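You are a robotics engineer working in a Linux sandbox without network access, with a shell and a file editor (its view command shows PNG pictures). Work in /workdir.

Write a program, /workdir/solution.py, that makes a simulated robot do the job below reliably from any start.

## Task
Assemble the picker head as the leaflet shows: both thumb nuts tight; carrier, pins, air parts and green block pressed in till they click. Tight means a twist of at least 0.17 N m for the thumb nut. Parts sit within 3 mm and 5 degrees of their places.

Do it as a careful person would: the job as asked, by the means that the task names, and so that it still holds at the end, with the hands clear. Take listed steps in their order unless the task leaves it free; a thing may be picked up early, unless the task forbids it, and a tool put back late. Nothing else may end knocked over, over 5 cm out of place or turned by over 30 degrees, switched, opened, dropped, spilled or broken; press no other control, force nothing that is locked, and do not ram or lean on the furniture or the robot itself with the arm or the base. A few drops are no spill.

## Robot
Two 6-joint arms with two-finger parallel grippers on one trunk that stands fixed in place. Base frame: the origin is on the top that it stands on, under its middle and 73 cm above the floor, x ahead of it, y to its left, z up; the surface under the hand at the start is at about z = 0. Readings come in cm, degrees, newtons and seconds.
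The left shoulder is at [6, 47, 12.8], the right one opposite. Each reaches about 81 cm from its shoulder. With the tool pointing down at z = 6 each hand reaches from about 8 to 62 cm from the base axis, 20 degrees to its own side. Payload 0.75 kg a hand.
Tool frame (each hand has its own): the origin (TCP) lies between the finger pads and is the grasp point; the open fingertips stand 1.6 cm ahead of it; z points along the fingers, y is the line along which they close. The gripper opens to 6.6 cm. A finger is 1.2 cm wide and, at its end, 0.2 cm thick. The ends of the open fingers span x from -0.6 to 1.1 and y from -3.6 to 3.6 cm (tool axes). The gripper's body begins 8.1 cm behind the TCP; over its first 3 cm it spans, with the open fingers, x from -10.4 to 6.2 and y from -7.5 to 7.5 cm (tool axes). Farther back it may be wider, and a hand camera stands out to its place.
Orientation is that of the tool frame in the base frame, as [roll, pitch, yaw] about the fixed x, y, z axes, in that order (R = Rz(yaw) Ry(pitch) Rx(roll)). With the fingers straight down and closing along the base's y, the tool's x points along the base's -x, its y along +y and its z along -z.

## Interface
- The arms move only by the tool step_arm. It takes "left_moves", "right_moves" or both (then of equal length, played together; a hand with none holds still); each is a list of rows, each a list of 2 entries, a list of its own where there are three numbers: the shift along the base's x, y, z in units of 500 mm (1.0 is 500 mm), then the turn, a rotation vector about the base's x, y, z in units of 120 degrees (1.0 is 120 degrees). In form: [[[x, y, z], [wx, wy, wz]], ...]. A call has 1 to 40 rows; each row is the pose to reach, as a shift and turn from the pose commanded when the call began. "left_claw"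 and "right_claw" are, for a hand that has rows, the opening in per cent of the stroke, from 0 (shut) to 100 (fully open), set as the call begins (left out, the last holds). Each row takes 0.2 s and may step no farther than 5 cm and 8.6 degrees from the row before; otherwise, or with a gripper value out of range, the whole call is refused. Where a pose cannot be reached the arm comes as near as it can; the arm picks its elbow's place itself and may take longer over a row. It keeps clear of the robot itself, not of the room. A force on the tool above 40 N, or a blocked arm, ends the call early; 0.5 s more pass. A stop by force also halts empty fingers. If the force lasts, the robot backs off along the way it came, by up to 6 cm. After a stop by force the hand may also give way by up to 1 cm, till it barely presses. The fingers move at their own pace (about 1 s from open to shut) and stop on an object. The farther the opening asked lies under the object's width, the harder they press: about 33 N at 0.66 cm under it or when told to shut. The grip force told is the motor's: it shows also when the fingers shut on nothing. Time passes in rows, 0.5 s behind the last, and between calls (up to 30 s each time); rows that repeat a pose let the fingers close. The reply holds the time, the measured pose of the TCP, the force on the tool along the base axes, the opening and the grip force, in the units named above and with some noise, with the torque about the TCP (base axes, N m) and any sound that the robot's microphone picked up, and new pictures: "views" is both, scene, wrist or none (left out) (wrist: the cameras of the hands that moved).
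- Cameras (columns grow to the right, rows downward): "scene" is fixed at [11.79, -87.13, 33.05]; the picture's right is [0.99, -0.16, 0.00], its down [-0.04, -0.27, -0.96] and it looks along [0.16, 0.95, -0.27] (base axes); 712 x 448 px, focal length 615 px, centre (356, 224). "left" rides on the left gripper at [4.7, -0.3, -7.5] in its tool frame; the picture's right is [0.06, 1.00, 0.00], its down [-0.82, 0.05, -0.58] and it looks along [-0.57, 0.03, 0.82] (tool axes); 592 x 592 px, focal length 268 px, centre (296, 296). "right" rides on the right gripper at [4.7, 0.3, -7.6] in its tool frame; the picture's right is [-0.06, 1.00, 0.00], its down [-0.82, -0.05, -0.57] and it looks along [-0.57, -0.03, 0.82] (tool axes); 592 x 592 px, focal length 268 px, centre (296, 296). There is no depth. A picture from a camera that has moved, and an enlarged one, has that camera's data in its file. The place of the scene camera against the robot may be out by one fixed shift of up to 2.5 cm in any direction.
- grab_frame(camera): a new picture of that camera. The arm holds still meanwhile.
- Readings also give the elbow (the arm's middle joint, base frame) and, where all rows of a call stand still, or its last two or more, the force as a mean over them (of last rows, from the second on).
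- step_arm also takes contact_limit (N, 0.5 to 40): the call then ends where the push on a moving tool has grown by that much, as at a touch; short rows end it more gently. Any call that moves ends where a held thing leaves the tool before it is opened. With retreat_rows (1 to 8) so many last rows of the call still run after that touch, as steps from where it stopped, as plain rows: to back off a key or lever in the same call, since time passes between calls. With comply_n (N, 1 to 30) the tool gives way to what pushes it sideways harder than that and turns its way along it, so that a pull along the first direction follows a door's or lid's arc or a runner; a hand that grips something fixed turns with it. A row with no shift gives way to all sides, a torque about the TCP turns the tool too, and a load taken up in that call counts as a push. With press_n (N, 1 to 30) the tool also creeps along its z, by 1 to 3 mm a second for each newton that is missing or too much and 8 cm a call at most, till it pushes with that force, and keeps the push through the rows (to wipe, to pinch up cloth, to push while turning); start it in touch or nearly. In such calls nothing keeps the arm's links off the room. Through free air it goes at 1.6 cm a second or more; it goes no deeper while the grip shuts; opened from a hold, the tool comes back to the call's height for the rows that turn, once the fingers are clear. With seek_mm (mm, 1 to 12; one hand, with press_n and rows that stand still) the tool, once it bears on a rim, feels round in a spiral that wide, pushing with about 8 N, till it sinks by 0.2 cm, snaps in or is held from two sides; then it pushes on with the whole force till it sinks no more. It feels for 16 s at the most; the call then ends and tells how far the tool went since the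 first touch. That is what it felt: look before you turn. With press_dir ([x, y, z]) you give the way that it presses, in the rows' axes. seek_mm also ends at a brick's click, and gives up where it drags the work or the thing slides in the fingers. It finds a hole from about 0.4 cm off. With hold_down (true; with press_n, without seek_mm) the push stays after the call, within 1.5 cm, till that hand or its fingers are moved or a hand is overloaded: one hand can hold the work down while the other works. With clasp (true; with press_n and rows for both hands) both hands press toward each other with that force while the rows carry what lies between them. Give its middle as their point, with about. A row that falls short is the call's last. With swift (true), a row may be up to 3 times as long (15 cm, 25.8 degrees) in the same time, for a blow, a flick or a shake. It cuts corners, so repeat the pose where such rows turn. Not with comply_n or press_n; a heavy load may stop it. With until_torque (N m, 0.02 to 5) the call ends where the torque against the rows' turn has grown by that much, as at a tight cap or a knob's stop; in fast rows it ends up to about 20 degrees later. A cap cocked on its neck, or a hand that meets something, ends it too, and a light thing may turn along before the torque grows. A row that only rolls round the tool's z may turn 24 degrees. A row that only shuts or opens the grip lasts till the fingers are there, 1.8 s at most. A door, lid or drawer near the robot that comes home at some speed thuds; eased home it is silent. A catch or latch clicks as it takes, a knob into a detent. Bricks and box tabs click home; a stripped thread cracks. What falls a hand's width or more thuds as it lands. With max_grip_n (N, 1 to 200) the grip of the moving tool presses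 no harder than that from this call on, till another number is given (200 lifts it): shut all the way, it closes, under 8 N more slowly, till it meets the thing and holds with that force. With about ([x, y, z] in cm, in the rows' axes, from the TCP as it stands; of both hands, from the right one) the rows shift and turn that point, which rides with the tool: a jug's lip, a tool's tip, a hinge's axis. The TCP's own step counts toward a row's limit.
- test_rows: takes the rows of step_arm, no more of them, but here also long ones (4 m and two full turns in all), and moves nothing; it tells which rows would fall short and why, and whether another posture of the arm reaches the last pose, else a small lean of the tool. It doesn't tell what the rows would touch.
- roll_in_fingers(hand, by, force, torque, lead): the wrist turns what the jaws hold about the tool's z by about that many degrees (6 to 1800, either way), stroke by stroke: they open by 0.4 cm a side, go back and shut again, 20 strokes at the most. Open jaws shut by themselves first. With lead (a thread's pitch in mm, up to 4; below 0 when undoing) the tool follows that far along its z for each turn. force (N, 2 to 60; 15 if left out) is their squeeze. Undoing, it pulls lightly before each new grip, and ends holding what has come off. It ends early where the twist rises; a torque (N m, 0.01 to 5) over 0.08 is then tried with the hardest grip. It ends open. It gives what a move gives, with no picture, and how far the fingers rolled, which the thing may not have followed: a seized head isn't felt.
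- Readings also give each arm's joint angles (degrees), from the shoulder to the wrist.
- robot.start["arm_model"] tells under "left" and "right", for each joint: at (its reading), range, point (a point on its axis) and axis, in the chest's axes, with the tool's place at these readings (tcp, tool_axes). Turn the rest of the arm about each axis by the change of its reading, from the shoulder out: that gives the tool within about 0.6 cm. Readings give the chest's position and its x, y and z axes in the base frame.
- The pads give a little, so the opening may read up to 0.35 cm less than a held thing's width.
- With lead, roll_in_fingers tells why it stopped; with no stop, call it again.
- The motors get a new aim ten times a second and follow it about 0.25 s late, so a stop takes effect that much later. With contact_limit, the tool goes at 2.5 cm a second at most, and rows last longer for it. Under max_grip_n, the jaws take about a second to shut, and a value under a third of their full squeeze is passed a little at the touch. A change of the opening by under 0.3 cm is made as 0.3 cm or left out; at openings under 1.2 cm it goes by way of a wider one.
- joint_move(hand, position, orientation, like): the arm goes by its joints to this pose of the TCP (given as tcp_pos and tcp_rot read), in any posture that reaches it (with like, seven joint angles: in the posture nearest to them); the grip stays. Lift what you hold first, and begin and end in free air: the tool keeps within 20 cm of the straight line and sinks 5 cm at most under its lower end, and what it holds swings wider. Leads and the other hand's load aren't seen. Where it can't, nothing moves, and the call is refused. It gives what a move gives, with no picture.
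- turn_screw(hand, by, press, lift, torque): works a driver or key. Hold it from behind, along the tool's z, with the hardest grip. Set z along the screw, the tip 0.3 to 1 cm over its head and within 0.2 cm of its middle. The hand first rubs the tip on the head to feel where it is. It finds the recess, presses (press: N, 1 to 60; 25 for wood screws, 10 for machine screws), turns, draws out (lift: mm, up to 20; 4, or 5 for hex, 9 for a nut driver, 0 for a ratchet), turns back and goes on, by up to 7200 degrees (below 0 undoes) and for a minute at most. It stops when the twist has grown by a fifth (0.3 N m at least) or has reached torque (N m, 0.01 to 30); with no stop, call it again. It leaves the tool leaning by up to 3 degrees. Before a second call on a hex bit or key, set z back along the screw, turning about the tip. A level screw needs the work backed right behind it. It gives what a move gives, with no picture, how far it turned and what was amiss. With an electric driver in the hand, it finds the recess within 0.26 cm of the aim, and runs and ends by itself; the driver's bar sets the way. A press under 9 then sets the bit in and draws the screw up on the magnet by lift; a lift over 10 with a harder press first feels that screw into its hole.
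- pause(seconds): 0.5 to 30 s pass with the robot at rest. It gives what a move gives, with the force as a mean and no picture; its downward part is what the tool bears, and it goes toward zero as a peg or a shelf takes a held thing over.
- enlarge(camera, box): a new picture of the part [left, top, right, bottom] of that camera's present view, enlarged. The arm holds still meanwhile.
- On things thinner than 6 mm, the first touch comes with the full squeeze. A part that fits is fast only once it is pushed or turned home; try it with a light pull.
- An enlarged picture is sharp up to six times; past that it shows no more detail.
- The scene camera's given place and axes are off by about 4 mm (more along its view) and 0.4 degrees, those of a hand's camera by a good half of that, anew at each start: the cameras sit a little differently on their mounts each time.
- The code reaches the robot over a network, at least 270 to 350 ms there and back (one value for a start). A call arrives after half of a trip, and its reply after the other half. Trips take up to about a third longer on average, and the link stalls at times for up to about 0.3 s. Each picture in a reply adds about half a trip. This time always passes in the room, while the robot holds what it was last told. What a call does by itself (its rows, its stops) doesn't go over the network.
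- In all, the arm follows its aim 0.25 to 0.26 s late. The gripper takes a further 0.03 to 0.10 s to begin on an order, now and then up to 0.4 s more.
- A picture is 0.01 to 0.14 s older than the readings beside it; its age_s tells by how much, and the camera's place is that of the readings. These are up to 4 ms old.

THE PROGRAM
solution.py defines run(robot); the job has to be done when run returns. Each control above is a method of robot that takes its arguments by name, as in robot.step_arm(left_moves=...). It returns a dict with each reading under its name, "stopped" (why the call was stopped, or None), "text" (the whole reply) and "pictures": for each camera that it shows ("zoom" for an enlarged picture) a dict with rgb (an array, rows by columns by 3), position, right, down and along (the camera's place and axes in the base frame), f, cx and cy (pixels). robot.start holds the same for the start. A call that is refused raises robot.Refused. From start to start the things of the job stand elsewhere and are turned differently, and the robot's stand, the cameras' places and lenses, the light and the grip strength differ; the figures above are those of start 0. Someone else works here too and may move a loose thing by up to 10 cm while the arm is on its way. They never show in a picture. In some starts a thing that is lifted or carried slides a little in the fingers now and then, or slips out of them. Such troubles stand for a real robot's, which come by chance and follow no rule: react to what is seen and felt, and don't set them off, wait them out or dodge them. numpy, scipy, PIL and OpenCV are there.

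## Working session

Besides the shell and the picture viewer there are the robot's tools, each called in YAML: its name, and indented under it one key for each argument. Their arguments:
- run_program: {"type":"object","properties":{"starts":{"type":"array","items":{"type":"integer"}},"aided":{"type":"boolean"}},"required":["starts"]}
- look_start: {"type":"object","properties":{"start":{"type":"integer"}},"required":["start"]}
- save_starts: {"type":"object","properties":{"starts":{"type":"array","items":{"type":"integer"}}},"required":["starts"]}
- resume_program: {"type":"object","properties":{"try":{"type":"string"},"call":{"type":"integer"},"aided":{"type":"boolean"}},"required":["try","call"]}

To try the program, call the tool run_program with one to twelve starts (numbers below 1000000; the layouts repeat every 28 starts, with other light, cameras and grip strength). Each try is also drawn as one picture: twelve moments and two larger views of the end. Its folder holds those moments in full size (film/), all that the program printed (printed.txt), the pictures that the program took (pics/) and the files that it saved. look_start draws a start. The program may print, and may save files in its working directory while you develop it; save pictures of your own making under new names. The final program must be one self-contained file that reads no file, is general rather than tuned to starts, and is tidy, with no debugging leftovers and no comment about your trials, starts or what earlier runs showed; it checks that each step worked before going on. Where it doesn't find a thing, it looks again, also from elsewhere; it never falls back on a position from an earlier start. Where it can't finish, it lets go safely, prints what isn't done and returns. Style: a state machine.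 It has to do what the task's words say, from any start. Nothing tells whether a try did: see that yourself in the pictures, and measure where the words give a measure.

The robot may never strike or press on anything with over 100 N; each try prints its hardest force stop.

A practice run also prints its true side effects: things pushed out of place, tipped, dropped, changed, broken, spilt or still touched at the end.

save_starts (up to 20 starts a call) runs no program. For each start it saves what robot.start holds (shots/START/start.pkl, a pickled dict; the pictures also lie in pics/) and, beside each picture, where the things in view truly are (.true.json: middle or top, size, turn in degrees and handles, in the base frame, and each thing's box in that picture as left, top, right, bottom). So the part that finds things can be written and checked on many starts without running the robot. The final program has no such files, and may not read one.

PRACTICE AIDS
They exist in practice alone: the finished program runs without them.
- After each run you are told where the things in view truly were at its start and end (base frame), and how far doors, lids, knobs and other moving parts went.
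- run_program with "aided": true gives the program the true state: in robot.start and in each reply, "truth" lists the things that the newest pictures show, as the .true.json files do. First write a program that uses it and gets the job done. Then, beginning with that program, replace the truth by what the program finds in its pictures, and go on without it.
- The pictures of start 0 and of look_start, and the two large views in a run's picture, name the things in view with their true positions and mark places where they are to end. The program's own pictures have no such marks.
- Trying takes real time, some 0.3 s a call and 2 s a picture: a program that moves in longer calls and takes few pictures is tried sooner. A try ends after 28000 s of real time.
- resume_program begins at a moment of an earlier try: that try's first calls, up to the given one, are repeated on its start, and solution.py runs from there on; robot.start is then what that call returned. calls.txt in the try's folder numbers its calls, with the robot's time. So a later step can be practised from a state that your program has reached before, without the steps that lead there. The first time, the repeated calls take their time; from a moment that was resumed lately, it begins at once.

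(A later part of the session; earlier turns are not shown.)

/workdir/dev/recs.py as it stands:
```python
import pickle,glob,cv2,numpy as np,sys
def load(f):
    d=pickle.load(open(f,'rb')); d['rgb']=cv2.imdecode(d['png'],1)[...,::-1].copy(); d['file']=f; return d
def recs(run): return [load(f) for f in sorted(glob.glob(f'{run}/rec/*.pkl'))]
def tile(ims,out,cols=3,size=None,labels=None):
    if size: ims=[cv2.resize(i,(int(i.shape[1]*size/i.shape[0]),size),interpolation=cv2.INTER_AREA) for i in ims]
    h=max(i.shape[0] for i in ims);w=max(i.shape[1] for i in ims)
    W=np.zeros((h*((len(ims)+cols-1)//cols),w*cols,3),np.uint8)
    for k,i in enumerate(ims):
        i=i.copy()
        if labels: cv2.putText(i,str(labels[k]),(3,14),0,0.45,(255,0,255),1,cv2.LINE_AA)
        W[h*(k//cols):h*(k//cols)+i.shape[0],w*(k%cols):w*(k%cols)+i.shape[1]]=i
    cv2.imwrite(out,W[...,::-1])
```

```bash
cd /workdir && cat src/g_plan.py src/h_job.py
```

```text
# ----------------------------------------------------------------------------
# Planning: paths, viewpoints, and the grips that take a part to its place.
# ----------------------------------------------------------------------------

HOVER = 5.5
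SIGHT = unit((-0.16, 0, 0.99))


def strain(q):
    """How awkward joint angles are: small in the middle of their range, infinite where there are none."""
    q = np.degrees(q)
    excess = np.stack([(52 - q[..., 2]) / 20, (28 - q[..., 4]) / 12, (q[..., 4] - 110) / 7, (q[..., 1] - 58) / 6,
                       (np.abs(q[..., 3]) - 110) / 30, (np.abs(q[..., 5]) - 150) / 12, (q[..., 2] - 155) / 10])
    return np.nan_to_num((np.maximum(excess, 0) ** 2).sum(0), nan=np.inf)


def tool_down(yaw, tilt=0.0):
    """The tool's axes; a positive tilt, about the closing direction, takes the camera's side down."""
    return turn(EZ, yaw) @ np.diag([-1.0, 1, -1]) @ turn(EY, -tilt)


def lifted(tools, height):
    tools = np.array(tools)
    tools[..., 2, 3] += height
    return tools


def joint_path(arm, stops):
    path = []
    for a, b in zip(stops, stops[1:]):
        count = math.ceil(max(np.abs(b - a).max() / 0.11, norm((arm.tool(a) - arm.tool(b))[:3, 3]) / 3.5, 1e-3))
        path += [a + (b - a) * (k + 1) / count for k in range(count)]
    return path


def raised(arm, tool, height):
    """Joint angles with the tool at this height at least, drawn toward the shoulder where the arm is too short."""
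    inward = unit((arm.base() - tool)[:3, 3] * (1, 1, 0))
    for pull in range(20):
        q = arm.posture(shifted(tool, EZ * max(height - tool[2, 3], 0) + inward * pull))
        if q is not None and (q[2] > 0.55 or not pull):
            return [q]
    return []


def clear_path(world, arm, goal, held=None, in_hand=None):
    """Joint angles from here to goal along which the hand, and the part that it holds, touch nothing; or None."""
    def room(q):
        tool = arm.tool(q)
        least = world.hand_room(tool, arm.opening, [held])
        return min(least, world.room(apply(tool @ in_hand, held.kind.points), 0, [held])) if held else least

    enough = min(1.5, room(arm.q) - 0.15, room(goal) - 0.15)
    home = arm.posture(arm.stand @ pose((28, 16 * arm.side, 22), tool_down(-60 * arm.side)))
    for middle in ([], [home]):
        for height in (0, 9, 12, 15, 18, 22):
            stops = [arm.q, *raised(arm, arm.tool(), height), *middle, *raised(arm, arm.tool(goal), height), goal]
            path = joint_path(arm, stops)
            halves = [(a + b) / 2 for a, b in zip(path, path[1:])]
            if all(room(q) >= enough for q in path[::-1] + halves):
                return path
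    return None


def viewpoints(world, arms, point, distance, avoid=(), slant=15):
    """Arms and tool poses from which the camera sees a point, best first.

    The line of sight leans about slant degrees from upright, and away from the directions in avoid.
    """
    axes = np.array([tool_down(yaw, tilt) for yaw in range(0, 360, 15) for tilt in range(-50, 41, 10)])
    options = []
    for arm in arms:
        tools = np.tile(np.eye(4), (len(axes), 1, 1))
        tools[:, :3, :3], tools[:, :3, 3] = axes, point - axes @ (arm.mount()[:3, 3] + distance * SIGHT)
        q, sight = arm.postures(tools), axes @ SIGHT
        costs = strain(q) + 0.25 * np.nan_to_num(np.abs(q - arm.q).max(1))
        costs += ((np.degrees(np.arccos(-sight[:, 2])) - slant) / 25) ** 2
        for direction in avoid:
            costs += 2 * ramp(sight @ direction, 0.8, 0.98)
        options += [(cost, arm, tool) for cost, tool in zip(costs, tools) if cost < 8]
    for _, arm, tool in sorted(options, key=lambda option: option[0]):
        eye = apply(tool, arm.mount()[:3, 3])
        blockers = world.bench.solids + list(world.furniture.values())
        blockers += [s for s in world.solids() if norm(s.centre - point) > 2.5]
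        if (tool[2, 3] > 7 and world.hand_room(tool, STROKE) > 1.5
                and not any(s.hides((point + 0.3 * EZ)[None], eye, 0.1)[0] for s in blockers if s.gap(point) > 0.3)):
            yield arm, tool


@functools.lru_cache(maxsize=None)
def grips_of(kind):
    """The tool's poses in a part's frame that hold it, one of each set of twins, and the widths held."""
    grips, widths = [], []
    for closing, width, height, reach in kind.holds:
        for angle in (0, 4, 8, *np.arange(15, 181, 7.5), 38, 41, 49, 52):
            ahead = turn(closing, angle) @ -EZ
            for y in (closing, -closing):
                axes = np.array([cross(y, ahead), y, ahead]).T
                grip = pose(EZ * (height - kind.height / 2) + reach * ahead - axes @ FINGERTIP, axes)
                points = apply(grip, hand_points(width)[0])
                if min(s.gap(points).min() for s in kind.shape.solids) > -0.13:
                    grips.append(grip)
                    widths.append(width)
    return np.array(grips), np.array(widths)


def levelled(kind, t):
    """The pose of a round part, rolled so that its x lies level."""
    if kind.fold or abs(t[2, 2]) > 0.995:
        return t
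    x = unit(cross(EZ, t[:3, 2]))
    return pose(t[:3, 3], np.array([x, cross(t[:3, 2], x), t[:3, 2]]).T)


class Leg:
    """One carry: the arm, the tool's poses where it takes the part and leaves it, and the part's pose there."""

    def __init__(self, arm, pick, opening, width, place, end, final):
        self.arm, self.pick, self.opening, self.width = arm, pick, opening, width
        self.place, self.end, self.final = place, end, final


class Planner:
    """Finds the cheapest chain of carries from where a part lies to its seat, setting it down on the way if need be.

    A station is a pose of the part: 0 is where it lies, 1 its seat, the others are free spots. An option is a grip by
    one arm at one station; options with the same key hold the part alike. Room is checked only for chosen options.
    """

    def __init__(self, world, part, seat, set_down_cost, banned=()):
        self.world, self.part, self.seat, self.banned = world, part, seat, banned
        self.set_down_cost = set_down_cost
        self.grips, self.widths = grips_of(part.kind)
        self.stations, self.tools = [], np.zeros((0, 4, 4))
        self.station, self.key, self.cost = np.zeros(0, int), np.zeros(0, int), np.zeros(0)
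        self.openings = {}
        self._add([levelled(part.kind, part.pose)], HOVER, 42)
        self._add([lifted(seat.pose, seat.drop)], seat.entry - seat.drop + 1.0, 3)
        at_seat = self.station == 1
        tilt = np.degrees(np.arccos(np.clip(-self.tools[at_seat, 2, 2], -1, 1)))
        self.cost[at_seat] += (tilt / seat.tilt) ** 2

    def _add(self, poses, hover, skew_limit):
        """Adds stations that differ from the first one by a shift and a turn about the upright."""
        tools = poses[0] @ self.part.kind.twins()[:, None] @ self.grips
        grips = np.broadcast_to(np.arange(len(self.grips)), tools.shape[:2])
        usable = (tools[..., 2, 2] < -0.45) & (np.abs(tools[..., 2, 1]) < math.sin(math.radians(skew_limit)))
        tools, grips = tools[usable], grips[usable]
        points, wanted = hand_points(3.0)
        usable = (tools[:, 2, :3] @ points.T + tools[:, 2, 3:] - wanted).min(1) > -0.35
        tools, grips = tools[usable], grips[usable]
        costs = (np.arccos(np.clip(-tools[:, 2, 2], -1, 1)) / 1.0) ** 2 + (tools[:, 2, 1] / 0.35) ** 2
        tools = (np.array(poses) @ inv(poses[0]))[:, None] @ tools
        stations = len(self.stations) + np.arange(len(poses))
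        self.stations += poses
        for index, arm in enumerate(self.world.arms):
            total = costs + 0.5 * (strain(arm.postures(tools)) + strain(arm.postures(lifted(tools, hover))))
            rows, columns = np.nonzero(total < 9)
            self.tools = np.r_[self.tools, tools[rows, columns]]
            self.station = np.r_[self.station, stations[rows]]
            self.key = np.r_[self.key, 2 * grips[columns] + index]
            self.cost = np.r_[self.cost, total[rows, columns]]

    def _add_spots(self):
        kind, world = self.part.kind, self.world
        ring = np.vstack([circle(r, 12) for r in np.arange(0.5, kind.radius + 1, 0.7)])
        spots = []
        for x in (-13.0, -10.0, -21.0, -25.0):
            for y in np.arange(-27.0, 28, 3):
                floors = world.floor(ring + (x, y))
                room = world.room(np.c_[ring + (x, y), floors + 1.2], 0, [self.part], 6)
                if np.ptp(floors) < 0.1 and room > 1.1:
                    near = min([norm(s.bounds.mean(0)[:2] - (x, y)) - s.radius for s in world.solids([self.part])] + [8])
                    spots.append((near + 2 * (floors[0] > 0), np.array([x, y, floors[0]])))
        chosen = []
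        for _, spot in sorted(spots, key=lambda s: -s[0]):
            if len(chosen) < 8 and all(norm(spot - other) > 6.5 for other in chosen):
                chosen.append(spot)
        for up in kind.rests:
            axes = swing(up, EZ)
            height = -(kind.corners @ axes[2]).min()
            poses = [pose(spot + EZ * height, turn(EZ, yaw) @ axes) for spot in chosen for yaw in kind.yaws(up, 20)]
            if poses:
                self._add(poses, HOVER, 3)

    def _check(self, option):
        """Adds to an option's cost what its lack of room is worth, and chooses how wide the fingers open there."""
        tool, station, arm = self.tools[option], self.station[option], self.world.arms[self.key[option] % 2]
        width, choices = self.widths[self.key[option] // 2], []
        for margin, cost in ((0.7, 0),) if station == 1 else ((1.5, 0), (0.8, 0.5)):
            opening = min(width + margin, STROKE)
            room = self.world.hand_room(tool, opening, [self.part])
            choices.append((cost + (max(0.12 - room, 0) / 0.15) ** 2 if room > -0.5 else np.inf, opening))
        cost, self.openings[option] = min(choices)
        for hand, other in self.banned:
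            cost += 4 * (hand == arm.hand and norm(twist_between(tool, other) * (0.5, 0.5, 0.5, 4, 4, 4)) < 1)
        self.cost[option] += cost

    def _cheapest(self):
        """The cost and the options of the cheapest chain."""
        def least(index, values, size):
            table = np.full(size, np.inf)
            np.minimum.at(table, index, values)
            return table

        taking = [np.where(self.station == 0, self.cost, np.inf)]
        leaving = []
        for _ in range(4 if len(self.stations) > 2 else 1):
            leaving.append(self.cost + least(self.key, taking[-1], 2 * len(self.grips))[self.key])
            lying = least(self.station, leaving[-1], len(self.stations))[self.station]
            taking.append(np.where(self.station > 1, lying + self.set_down_cost + self.cost, np.inf))
        totals = [np.where(self.station == 1, costs, np.inf).min(initial=np.inf) for costs in leaving]
        chain, station = [], 1
        if np.isfinite(min(totals)):
            for leg in range(int(np.argmin(totals)), -1, -1):
                leave = np.where(self.station == station, leaving[leg], np.inf).argmin()
                take = np.where(self.key == self.key[leave], taking[leg], np.inf).argmin()
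                chain, station = [take, leave] + chain, self.station[take]
        return min(totals), chain

    def _solve(self):
        while True:
            total, chain = self._cheapest()
            unchecked = [option for option in chain if option not in self.openings]
            if not unchecked:
                return total, chain
            for option in set(unchecked):
                self._check(option)

    def first_leg(self):
        total, chain = self._solve()
        if total > self.set_down_cost + 1:
            self._add_spots()
            total, chain = self._solve()
        if not chain:
            return None
        take, leave = chain[:2]
        self.total, self.chain = total, chain
        return Leg(self.world.arms[self.key[take] % 2], self.tools[take], self.openings[take],
                   self.widths[self.key[take] // 2], self.tools[leave], self.stations[self.station[leave]],
                   len(chain) == 2)

# ----------------------------------------------------------------------------
# The job, as a state machine.
# ----------------------------------------------------------------------------

class Seat:
    """Where a part belongs.

    entry: how far over its seat the part first meets a hole or stud; drop: how far over it the part is let go;
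    tilt: a lean of the tool (degrees) that makes mounting it awkward; fastening: None, "click" or "screw".
    """

    def __init__(self, kind, x, y, foot, entry, drop=0.0, tilt=45, fastening=None):
        self.kind, self.pose = kind, pose((x, y, foot + kind.height / 2))
        self.entry, self.drop, self.tilt, self.fastening = entry, drop, tilt, fastening
        self.part = None


def leaflet_seats():
    """The seats, in the leaflet's order."""
    seats = [Seat(SILENCER, PORT[0], -PORT[1], FLANGE_TOP - 0.92, 0.92, fastening="click"),
             Seat(FITTING, *PORT, FLANGE_TOP - 0.92, 0.92, fastening="click"),
             Seat(TERMINAL, POCKET[0], -POCKET[1], FLANGE_TOP - 0.9, 0.9, fastening="click"),
             Seat(READER, *POCKET, FLANGE_TOP - 1.2, 1.2),
             Seat(INSULATOR, 0, 0, FLANGE_TOP, 7.5, 0.5, 25),
             Seat(CYLINDER, 0, 0, 3.4, 6.7, 0, 25),
             Seat(SPRING, 0, 0, 4.2, 3.8, 3.1),
             Seat(PISTON, 0, 0, 6.4, 1.6),
             Seat(END_PLATE, 0, 0, 8.0, 3.8, 0, 25)]
    seats += [Seat(NUT, 0, side * STUD_Y, 8.8, 1.3, 0, 3, "screw") for side in (-1, 1)]
    seats.append(Seat(CARRIER, 0, 0, 10.6, 1.2, 0, 25, "click"))
    return seats + [Seat(PIN, x * PIN_SPACING, y * PIN_SPACING, 12.0, 0.9, 0, 35, "click")
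                    for x, y in ((1, 1), (1, -1), (-1, 1), (-1, -1))]


class Job:
    """Each state is a method that returns the next state."""

    def __init__(self, robot):
        self.world = World(robot)
        self.seats = leaflet_seats()
        self.seat = self.part = self.leg = self.arm = self.in_hand = None
        self.banned, self.set_downs, self.looks = [], 0, 0

    def run(self, state):
        while state:
            state = state()

    # Moves that the states share

    def travel(self, arm, target, **options):
        """Takes an arm to a pose by a clear path, after parking the other one."""
        if self.arm not in (None, arm):
            self.park(self.arm)
        self.arm = arm
        self.travel_alone(arm, target, **options)

    def travel_alone(self, arm, target, **options):
        goal = arm.posture(target)
        held = self.part if self.in_hand is not None else None
        path = None if goal is None else clear_path(self.world, arm, goal, held, self.in_hand)
        if path is None:
            raise Trouble("no clear path")
        reply = arm.follow(path, **options)
        if reply["stopped"]:
            raise Trouble(reply["stopped"])

    def park(self, arm):
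        self.travel_alone(arm, arm.stand @ pose((26, 47 * arm.side, 22), tool_down(0)))

    def slide(self, target, pace=1.0, **options):
        """Moves the working arm along a straight line."""
        path = self.arm.line(target, pace)
        if path is None:
            raise Trouble("out of reach")
        return self.arm.follow(path, pace, **options)

    def settle(self, target, level=0.1, upright=0.2, tries=4):
        """Brings the working arm to a pose in free air, within these distances."""
        for _ in range(tries):
            miss = twist_between(self.arm.tool(), target)
            if norm(miss[:2]) < level and abs(miss[2]) < upright and norm(miss[3:]) < 0.02:
                return
            reply = self.slide(target)
            if reply["stopped"]:
                raise Trouble(reply["stopped"])

    def rise(self, height):
        """Lifts the working arm straight up, as far as it reaches."""
        for share in (1, 0.7, 0.4, 0.2):
            if self.arm.line(lifted(self.arm.tool(), share * height)):
                return self.slide(lifted(self.arm.tool(), share * height), 1.2)

    # States

    def start(self):
        world = self.world
        left, right = world.arms
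        self.park(left)
        self.travel(right, pose((28, -8, 27), tool_down(20)))
        if not world.find_bench(right):
            raise Trouble("the flange is not to be seen")
        for arm in (right, left):
            for distance, opening in ((24, 2.0), (20, STROKE)):
                self.travel(*next(viewpoints(world, [arm], np.array([-6, 8 * arm.side, 1]), distance, [arm.camera()[:3, :3] @ SIGHT])))
                arm.grip(opening)
                world.calibrate_mount(arm)
                world.look(arm, np.array([-6, 8 * arm.side, 1]))
        return self.survey

    def choose(self):
        """Takes up the next seat that is empty, and the part for it."""
        self.seat = next((seat for seat in self.seats if seat.part is None), None)
        if self.seat is None:
            return self.finish
        self.part = next(p for p in self.world.parts if p.kind is self.seat.kind and not p.mounted)
        self.banned, self.set_downs, self.looks = [], 0, 0
        return self.plan

    def plan(self):
        self.leg = Planner(self.world, self.part, self.seat, 2.0 + self.set_downs, self.banned).first_leg()
        if self.leg is None:
            raise Trouble("no grip takes it to its seat")
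        if self.looks and self.arm is self.leg.arm:
            change = twist_between(self.arm.tool(), lifted(self.leg.pick, HOVER))
            if (norm(change[:3]) < 2.5 and norm(change[3:]) < 0.35) or self.looks > 3:
                return self.grasp
        return self.approach

    def approach(self):
        """Hovers over the part and looks at it closely."""
        part, arm, kind = self.part, self.leg.arm, self.part.kind
        self.travel(arm, lifted(self.leg.pick, HOVER))
        views = self.world.look(arm, part.pose[:3, 3], 2 * kind.radius + 4)
        part.views = part.views[-1:] + views[-1:]
        score, t = recognise(self.world, kind, part.views, part.pose[:3, 3], 1.5, [part.pose], [part])
        part.put(t)
        self.looks += 1
        return self.plan

    def grasp(self):
        leg, arm, kind = self.leg, self.leg.arm, self.part.kind
        arm.grip(leg.opening)
        self.settle(lifted(leg.pick, 2.0), 0.15, 0.5)
        self.settle(lifted(leg.pick, 0.7), 0.15, 0.3, 2)
        self.settle(leg.pick, 0.15, 0.12, 3)
        arm.grip(0, 3)
        if abs(arm.opening - leg.width + 0.1) > 0.4:
            raise Trouble("the fingers missed it")
        self.in_hand = self.squeezed(kind, inv(arm.tool()) @ self.part.pose)
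        self.rise(4)
        return self.carry

    @staticmethod
    def squeezed(kind, t):
        """A part's pose in the tool's frame once the pads have squared and centred it."""
        closing = unit(cross(t[:3, 2], cross(EY, t[:3, 2])))
        if kind.fold:
            closing = max((sign * t[:3, axis] for axis in (0, 1) for sign in (1, -1)), key=lambda v: v[1])
        grip = t[:3, 3] + t[:3, 2] * ((FINGERTIP / 2 - t[:3, 3]) @ t[:3, 2])
        return twisted(t, np.r_[0, -grip[1], 0, rotvec(swing(closing, EY))], grip)

    def tool_for(self, end, height=0.0):
        """The tool's pose that holds the part this far over a pose."""
        return lifted(nearest_twin(self.part.kind, end, self.leg.place @ self.in_hand), height) @ inv(self.in_hand)

    def carry(self):
        if not self.leg.final:
            self.travel(self.arm, lifted(self.leg.place, 3))
            return self.set_down
        self.travel(self.arm, self.tool_for(self.seat.pose, self.seat.entry + 1.2))
        return self.align

    def look_at_held(self, point):
        arm, part = self.arm, self.part
        part.put(arm.tool() @ self.in_hand)
        middle = (point + part.pose[:3, 3]) / 2
        views = self.world.look(arm, middle, 2 * part.kind.radius + 4)
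        score, self.in_hand = fit_held(arm, part.kind, self.in_hand, views[-1:], self.world.solids([part]))
        part.put(arm.tool() @ self.in_hand)
        return score

    def set_down(self):
        arm, kind, leg = self.arm, self.part.kind, self.leg
        self.look_at_held(leg.end[:3, 3])
        planned = leg.place @ self.in_hand
        up = max((sign * up for up in kind.rests for sign in ((1,) if abs(up[2]) > 0.9 else (1, -1))),
                 key=lambda v: planned[2, :3] @ v)
        if not kind.fold and abs(leg.end[2, 2]) < 0.5:
            up = unit(planned[2, :3] * (1, 1, 0))
        end = self.world.lowered(kind, pose(leg.end[:3, 3], swing(planned[:3, :3] @ up, EZ) @ planned[:3, :3]))
        target = end @ inv(self.in_hand)
        self.settle(lifted(target, 0.8), 0.3, 0.3, 2)
        self.settle(lifted(target, -0.05), 0.3, 0.1, 2)
        self.let_go()
        self.set_downs, self.looks = self.set_downs + 1, 0
        return self.plan

    def let_go(self):
        arm, part = self.arm, self.part
        part.put(arm.tool() @ self.in_hand)
        part.views, self.in_hand = [], None
        arm.grip(min(self.leg.width + 0.7, STROKE), 2)
        self.rise(HOVER)

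    def align(self):
        seat = self.seat
        mouth = seat.pose[:3, 3] + EZ * (seat.entry - seat.kind.height / 2)
        for _ in range(3):
            self.settle(self.tool_for(seat.pose, seat.entry + 0.8), 0.2, 0.3, 2)
            before = self.tool_for(seat.pose)
            self.look_at_held(mouth)
            change = twist_between(before, self.tool_for(seat.pose))
            if norm(change[:3]) < 0.15 and norm(change[3:]) < 0.03:
                break
        return self.insert

    def insert(self):
        seat = self.seat
        self.settle(self.tool_for(seat.pose, seat.entry + 0.35), 0.08, 0.2, 5)
        self.slide(self.tool_for(seat.pose, seat.entry - 0.6), 0.4, free=False)
        return None

    def finish(self):
        return None


def run(robot):
    job = Job(robot)
    job.run(job.start)
```

```bash
cd /workdir && cat dev/dbg.py dev/x4.py dev/build.py dev/sheet.py dev/tools.py dev/leaf.py; ls runs/014_start1 runs/014_start1/dbg runs/014_start1/st; tail -40 runs/014_start1/log.txt
```

```text
import pickle,os,time,io,sys
np.set_printoptions(precision=2,suppress=True,linewidth=170)
NAMES={'air fitting':FITTING,'air silencer':SILENCER,'terminal block':TERMINAL,'code reader':READER,'insulating plate':INSULATOR,'cylinder block':CYLINDER,'return spring':SPRING,'brass piston':PISTON,'end plate':END_PLATE,'thumb nut':NUT,'pin carrier':CARRIER,'gripper pin':PIN}
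class D: n=0; calls=0; clock=0; job=None; truth={}; verbose=True
def snap(view,items,tag,gamma=0.7):
    im=(255*(view.rgb/255.)**gamma).astype(np.uint8)
    cols=[(255,0,255),(0,255,255),(255,255,0),(255,60,60)]
    for k,(sh,t) in enumerate(items):
        for u,v in outline_of(sh,t,view,(),300)[1]:
            cv2.circle(im,(int(round(u*8)),int(round(v*8))),7,cols[k%4],-1,cv2.LINE_8,3)
    cv2.putText(im,'%d %s'%(D.calls,tag),(3,18),0,0.65,(255,0,255),2,cv2.LINE_AA)
    os.makedirs('dbg',exist_ok=True)
    cv2.imwrite('dbg/%04d_%03d_%s.jpg'%(D.calls,D.n,tag.split()[0]),im[...,::-1],[1,88]); D.n+=1
def deg(t): return np.r_[t[:3],np.degrees(t[3:])]
def say(*a):
    with open('log.txt','a') as f: print('%4d %4.0fs'%(D.calls,D.clock),*a,file=f)
def desc(t): return '%s z%s x%s'%(t[:3,3],t[:3,2],t[:3,0])
class Spy:
    def __init__(s,robot): s._r=robot; s.start=robot.start; s.Refused=robot.Refused
    def __getattr__(s,name):
        def f(**k):
            r=getattr(s._r,name)(**k); D.calls+=1; D.clock=r.get('clock',D.clock); D.last=r
            for t in r.get('truth') or []: D.truth.setdefault(t['name'],[]).append((D.calls,t))
            extra=[l for l in r['text'].split('\n') if not l.startswith(('left','right','chest','clock','truth','picture')) and l.strip()]
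            if r['stopped'] or (extra and name not in('grab_frame','enlarge')): say('   !',name,r['stopped'],'|',' / '.join(extra)[:400])
            return r
        return f
def _slim(v):
    d=dict(v.__dict__); d['_maps']={}; d.pop('smooth'); d['rgb']=cv2.imencode('.png',d['rgb'])[1]; return d
def _fat(v,d):
    v.__dict__.update(d); v.rgb=cv2.imdecode(d['rgb'],1); v.smooth=cv2.GaussianBlur(v.rgb.astype(np.float32),(0,0),0.7)
CLASSES={c.__name__:c for c in list(globals().values()) if isinstance(c,type) and c.__module__==View.__module__}
def _make(name): return CLASSES[name].__new__(CLASSES[name])
class Pk(pickle.Pickler):
    def persistent_id(s,o):
        if isinstance(o,Kind): return ('kind',o.name)
        if isinstance(o,Spy): return ('robot',)
        if o is _make: return ('make',)
        if o is _fat: return ('fat',)
        if isinstance(o,Shape): return ('shape',[k for k,v in D.job.world.__dict__.items() if v is o][0])
    def reducer_override(s,o):
        if type(o).__name__ in CLASSES and type(o) is CLASSES[type(o).__name__]:
            if isinstance(o,View): return _make,('View',),_slim(o),None,None,_fat
            return _make,(type(o).__name__,),o.__dict__
        return NotImplemented
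def load_job(path,robot=None):
    class Up(pickle.Unpickler):
        def persistent_load(s,p):
            if p[0]=='kind': return [k for k in NAMES.values() if k.name==p[1]][0]
            if p[0]=='shape': return globals()[p[1]+'_shape']()
            return {'robot':robot,'make':_make,'fat':_fat}[p[0]]
    job,state,D.calls=Up(open(path,'rb')).load(); D.job=job
    return job,state
def save_job(job,state):
    os.makedirs('st',exist_ok=True); D.job=job
    Pk(open('st/%04d_%s.pkl'%(D.calls,state),'wb'),4).dump((job,state,D.calls))
def wrap(owner,name,after):
    f=getattr(owner,name) if not isinstance(owner,dict) else owner[name]
    def g(*a,**k):
        t=time.process_time(); r=f(*a,**k); after(r,time.process_time()-t,*a,**k); return r
    if isinstance(owner,dict): owner[name]=g
    else: setattr(owner,name,g)
def _rec(r,dt,world,kind,views,point,*a,**k):
    say('  recognise',kind.name,'%.2f'%r[0],desc(r[1]) if r[1] is not None else None,'cpu %.1f'%dt)
    if r[1] is not None: snap(views[-1],[(kind.shape,r[1])],'rec %.2f'%r[0])
def _held(r,dt,arm,kind,in_hand,views,*a):
    say('  held %.2f change'%r[0],deg(twist_between(in_hand,r[1])),'cpu %.1f'%dt)
    snap(views[-1],[(kind.shape,arm.tool(views[0].q)@r[1]),(D.job.world.bench,np.eye(4))],'held %.2f'%r[0])
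def _leg(r,dt,p):
    if r: say('  leg',p.part.kind.name,r.arm.hand,'cost %.1f legs %d'%(p.total,len(p.chain)//2),'pick',desc(r.pick),'open %.1f'%r.opening,'place',desc(r.place),'costs',p.cost[p.chain],'cpu %.1f'%dt)
def _slide(r,dt,job,target,*a,**k):
    if D.verbose: say('   slide',target[:3,3],'err',deg(twist_between(target,job.arm.tool())),'F',job.arm.force.round())
def _grip(r,dt,arm,*a,**k): say('   grip %.2f -> %.2f'%(a[0],arm.opening),r[arm.hand+'_gripper_force'])
_loc=World.localise
def _localise(s,arm,views,centre,*a):
    t=arm.tool(); f=_loc(s,arm,views,centre,*a)
    say('   localise %.2f n %d corr'%(f.score,f.count),deg(twist_between(t,arm.tool())))
    if f.score<0.5: snap(views[0],[(s.bench,np.eye(4))],'loc %.2f'%f.score)
    return f
World.localise=_localise
wrap(globals(),'recognise',_rec); wrap(globals(),'fit_held',_held); wrap(Planner,'first_leg',_leg); wrap(Job,'slide',_slide); wrap(Arm,'grip',_grip)
STATES=[]
def _hook(name):
    f=getattr(Job,name)
    def g(s):
        say(name.upper(),s.seat.kind.name if s.seat else '')
        if name in SAVE: save_job(s,name)
        return f(s)
    g.__name__=name; setattr(Job,name,g)
SAVE=('survey','choose','grasp','align','insert','carry','set_down','secure','verify','finish','search','screw','press')
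def hook_states():
    for n in ('start','survey','choose','plan','approach','grasp','carry','set_down','align','insert','secure','press','screw','release','verify','search','recover','finish'):
        if hasattr(Job,n): _hook(n)
def resume(robot,path):
    job,state=load_job(path,Spy(robot)); hook_states(); return job,getattr(job,state)
def run(robot):
    hook_states(); job=D.job=Job(Spy(robot)); job.run(job.start)
def survey(self):
    w=self.world
    for t in self.truth0:
        if t['name'] in NAMES:
            k=NAMES[t['name']]; w.parts.append(Part(k,w.arms[0].stand@pose(t['centre'],turn(EZ,t['yaw']+90*(k.radius>5))@turn(EX,t['tilt']))))
            w.parts[-1].pose[:3,3]=np.array(t['centre'])-(32.5,9,0); w.parts[-1].put(w.parts[-1].pose)
    w.furniture['leaflet']=w.leaflet.solids[0].moved(pose((14.15,6.8,0),turn(EZ,-5.5)))
    for p in w.parts:
        if p.kind in (SILENCER,FITTING,TERMINAL,READER):
            arm,tool=next(viewpoints(w,w.arms[1:],p.pose[:3,3],17)); self.travel(arm,tool)
            p.views=w.look(arm,p.pose[:3,3],9)[-1:]
            p.put(recognise(w,p.kind,p.views,p.pose[:3,3],1.0,but=[p])[1])
    return self.choose
Job.survey=survey
def run(robot):
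    hook_states(); job=D.job=Job(Spy(robot)); job.truth0=robot.start['truth']
    job.run(job.start)
import glob,sys
src=''
for f in sorted(glob.glob('/workdir/src/[a-z]_*.py')): src+=open(f).read()+'\n'
src=src.rstrip('\n')+'\n'
for f in sys.argv[1:]: src+='\n\n'+open(f).read()
open('/workdir/solution.py','w').write(src)
compile(src,'solution.py','exec'); print(len(src.split('\n')),'lines')
import sys,glob,cv2
sys.path.insert(0,'/workdir/dev')
from recs import tile
fs=[]
cols=int(sys.argv[1]); size=int(sys.argv[2])
for a in sys.argv[3:]: fs+=sorted(glob.glob(a))
tile([cv2.imread(f)[...,::-1] for f in fs],'/workdir/pics/a.png',cols,size)
print(len(fs))
import sys,glob,os
sys.path.insert(0,'/workdir/dev')
for f in sorted(glob.glob('/workdir/src/[a-z]_*.py')): exec(compile(open(f).read(),f,'exec'))
from recs import *
import json
np.set_printoptions(precision=3,suppress=True,linewidth=170)
def cam(f):
    c=json.load(open(f.replace('.png','.json'))); c['rgb']=cv2.imread(f)[...,::-1].copy(); return c
def draw(view,items,scale=1,blockers=(),gamma=0.7,crop=None):
    im=(255*(view.rgb/255.)**gamma).astype(np.uint8)
    if scale!=1: im=cv2.resize(im,None,fx=scale,fy=scale,interpolation=cv2.INTER_CUBIC)
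    cols=[(255,0,255),(0,255,255),(255,255,0),(255,60,60)]
    for k,(sh,t) in enumerate(items):
        px=outline_of(sh,t,view,blockers,1500)[1]
        for u,v in (px+0.5)*scale-0.5:
            im[min(int(round(v)),im.shape[0]-1),min(int(round(u)),im.shape[1]-1)]=cols[k%4]
            if scale>1 or 1: cv2.circle(im,(int(round(u*8)),int(round(v*8))),5,cols[k%4],-1,cv2.LINE_8,3)
    return im
from tools import *
XY={}
for ks,xy in (((0,2,5,12),(37.5,-1)),((1,3,8,9,14),(32.5,9)),((4,),(37.5,4)),((6,7),(32.5,4)),((10,15),(42.5,9)),((11,),(42.5,4)),((13,16,17),(42.5,-6))):
    for k in ks: XY[k]=xy
if __name__=='__main__':
  ims=[]
  for k in (1,2,3,4,5,7,8,9,10,11,13,14,15,16,17):
    st=pickle.load(open(f'shots/{k}/start.pkl','rb')); v=View(st['pictures']['scene']); v.pose=shifted(v.pose,(-XY[k][0],-XY[k][1],0))
    b=bench_shape(); s,t=match_on_level(b,np.eye(4),[v],4,0.,grain=0.2); v.pose=inv(t)@v.pose
    gx,gy=np.meshgrid(np.arange(45,-45,-0.25),np.arange(50,-58,-0.25),indexing='ij')
    im=np.uint8(v.sample(v.project(np.stack([gx,gy,0*gx],-1)))); im=np.uint8(255*(im/255)**0.7)
    for x in (10,15,20,30): cv2.line(im,(0,(45-x)*4),(20,(45-x)*4),(255,0,0),1)
    for x in (13,): cv2.line(im,(0,(45-x)*4),(999,(45-x)*4),(255,0,0),1)
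    for y in (-18,18): cv2.line(im,((50-y)*4,0),((50-y)*4,130),(255,0,0),1)
    ims.append(im)
  tile(ims,'pics/a.png',4,labels=(1,2,3,4,5,7,8,9,10,11,13,14,15,16,17))
runs/014_start1:
calls.txt
dbg
film
film.png
log.txt
pics
printed.txt
solution.py
st

runs/014_start1/dbg:
0028_000_rec.jpg
0031_001_rec.jpg
0034_002_rec.jpg
0037_003_rec.jpg
0041_004_rec.jpg
0053_005_held.jpg

runs/014_start1/st:
0024_survey.pkl
0037_choose.pkl
0041_grasp.pkl
0048_carry.pkl
0050_align.pkl
0053_insert.pkl
   8   11s    localise 0.79 n 336 corr [-0.79  0.78 -0.42 -1.74 -1.99  0.51]
  10   18s    grip 6.60 -> 6.59 0.1
  13   18s    localise 0.78 n 480 corr [ 0.08 -0.07  0.04  0.   -0.08 -0.15]
  16   30s    grip 2.00 -> 1.97 0.0
  19   30s    localise 0.80 n 342 corr [-0.79  0.46 -0.13  0.58 -2.02 -1.73]
  21   40s    grip 6.60 -> 6.56 0.1
  24   40s    localise 0.84 n 424 corr [-0.17 -0.2  -0.06  0.17  0.09 -0.02]
  24   40s SURVEY 
  27   52s    localise 0.77 n 307 corr [-0.15 -0.02 -0.16 -0.07  0.35 -0.02]
  28   52s   recognise code reader 0.76 [ 14.58 -28.63   1.33] z[ 0.98 -0.17  0.08] x[0.17 0.99 0.04] cpu 0.8
  30   58s    localise 0.86 n 348 corr [-0.02  0.03  0.05  0.03 -0.16 -0.06]
  31   58s   recognise air fitting 0.83 [-10.46 -29.96   1.54] z[ 0.68  0.74 -0.02] x[-0.74  0.68 -0.  ] cpu 0.5
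  33   62s    localise 0.84 n 364 corr [-0.02  0.   -0.07 -0.09 -0.07 -0.03]
  34   62s   recognise air silencer 0.84 [-14.09 -30.59   1.54] z[-0.33  0.94 -0.01] x[-0.92 -0.33 -0.19] cpu 0.5
  36   66s    localise 0.77 n 283 corr [-0.08 -0.01 -0.1  -0.07  0.19 -0.06]
  37   66s   recognise green block 0.66 [-18.28 -11.65   1.49] z[ 0.8  -0.6   0.01] x[0.37 0.5  0.78] cpu 0.8
  37   66s CHOOSE 
  37   66s PLAN air silencer
  37   66s   leg air silencer left cost 2.4 legs 1 pick [-14.54 -29.3    2.64] z[ 0.24 -0.67 -0.7 ] x[-0.23  0.66 -0.72] open 2.8 place [-4.68 -7.51  4.83] z[ 0.68 -0.18 -0.71] x[ 0.68 -0.18  0.71] costs [0.77 1.62] cpu 0.0
  37   66s APPROACH air silencer
  40   79s    localise 0.80 n 259 corr [ 0.05 -0.05  0.11 -0.17 -0.01  0.06]
  41   79s   recognise air silencer 0.82 [-14.09 -30.59   1.53] z[-0.34  0.94 -0.02] x[-0.92 -0.34 -0.19] cpu 1.2
  41   79s PLAN air silencer
  41   79s   leg air silencer left cost 2.5 legs 1 pick [-14.56 -29.3    2.62] z[ 0.25 -0.68 -0.69] x[-0.23  0.65 -0.72] open 2.8 place [-4.68 -7.51  4.83] z[ 0.68 -0.18 -0.71] x[ 0.68 -0.18  0.71] costs [0.9  1.62] cpu 0.0
  41   79s GRASP air silencer
  42   84s    grip 2.80 -> 2.78 0.0
  43   86s    slide [-14.56 -29.3    4.62] err [-0.17 -0.03  0.08  0.12 -0.31 -0.28] F [ 1. -5.  5.]
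  44   87s    slide [-14.56 -29.3    4.62] err [-0.06  0.01 -0.02 -0.12  0.04 -0.32] F [-1. -4. -0.]
  45   89s    slide [-14.56 -29.3    3.32] err [ 0.07  0.08  0.15  0.03 -0.3   0.13] F [ 1. -2.  4.]
  46   90s    slide [-14.56 -29.3    2.62] err [0.01 0.12 0.02 0.31 0.07 0.29] F [-1. 11.  4.]
  47   92s    grip 0.00 -> 1.13 32.9
  48   95s    slide [-14.61 -29.3    6.64] err [ 0.06 -0.34 -0.06  0.1  -0.09 -0.04] F [-0.  2. -8.]
  48   95s CARRY air silencer
  50  106s ALIGN air silencer
  51  107s    slide [-4.7  -7.5   6.57] err [ 0.04  0.1  -0.02 -0.12 -0.07  0.03] F [ 1. -3.  5.]
  52  107s    localise 0.87 n 399 corr [-0.17  0.31 -0.09  0.17  0.16 -0.16]
  53  107s   held 0.75 change [-0.07  0.02  0.01  0.02 -1.08 -1.05] cpu 0.3
  53  107s INSERT air silencer
  54  110s    slide [-4.69 -7.51  6.16] err [ 0.03 -0.06  0.11 -0.08 -0.16 -0.02] F [-2. 13.  1.]
  55  112s    slide [-4.69 -7.51  5.21] err [-0.08 -0.02  0.64 -0.49 -0.31 -0.12] F [-3. -2. 10.]
```

View /workdir/start0/pics/000_scene.png

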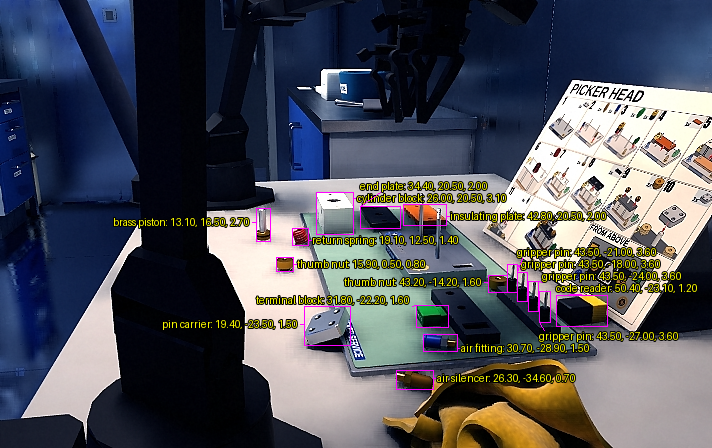

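```bash
cd /workdir && python dev/sheet.py 2 700 'runs/014_start1/pics/06[67]*.png' 'runs/014_start1/dbg/0053*' 'runs/014_start1/dbg/0041*'; tail -8 runs/014_start1/calls.txt | cut -c1-250; ls runs/014_start1/pics | tail -8; cat runs/014_start1/pics/*067*true* | head -c 1500
```

```text
4
48 94.7 s step_arm
49 103.8 s step_arm
50 105.5 s step_arm
51 107.3 s step_arm
52 107.7 s grab_frame
53 108.3 s enlarge
54 110.4 s step_arm
55 112.3 s step_arm
051_left.json
051_left.png
052_zoom.json
052_zoom.png
066_left.json
066_left.png
067_zoom.json
067_zoom.pngcat: 'runs/014_start1/pics/*067*true*': No such file or directory
```

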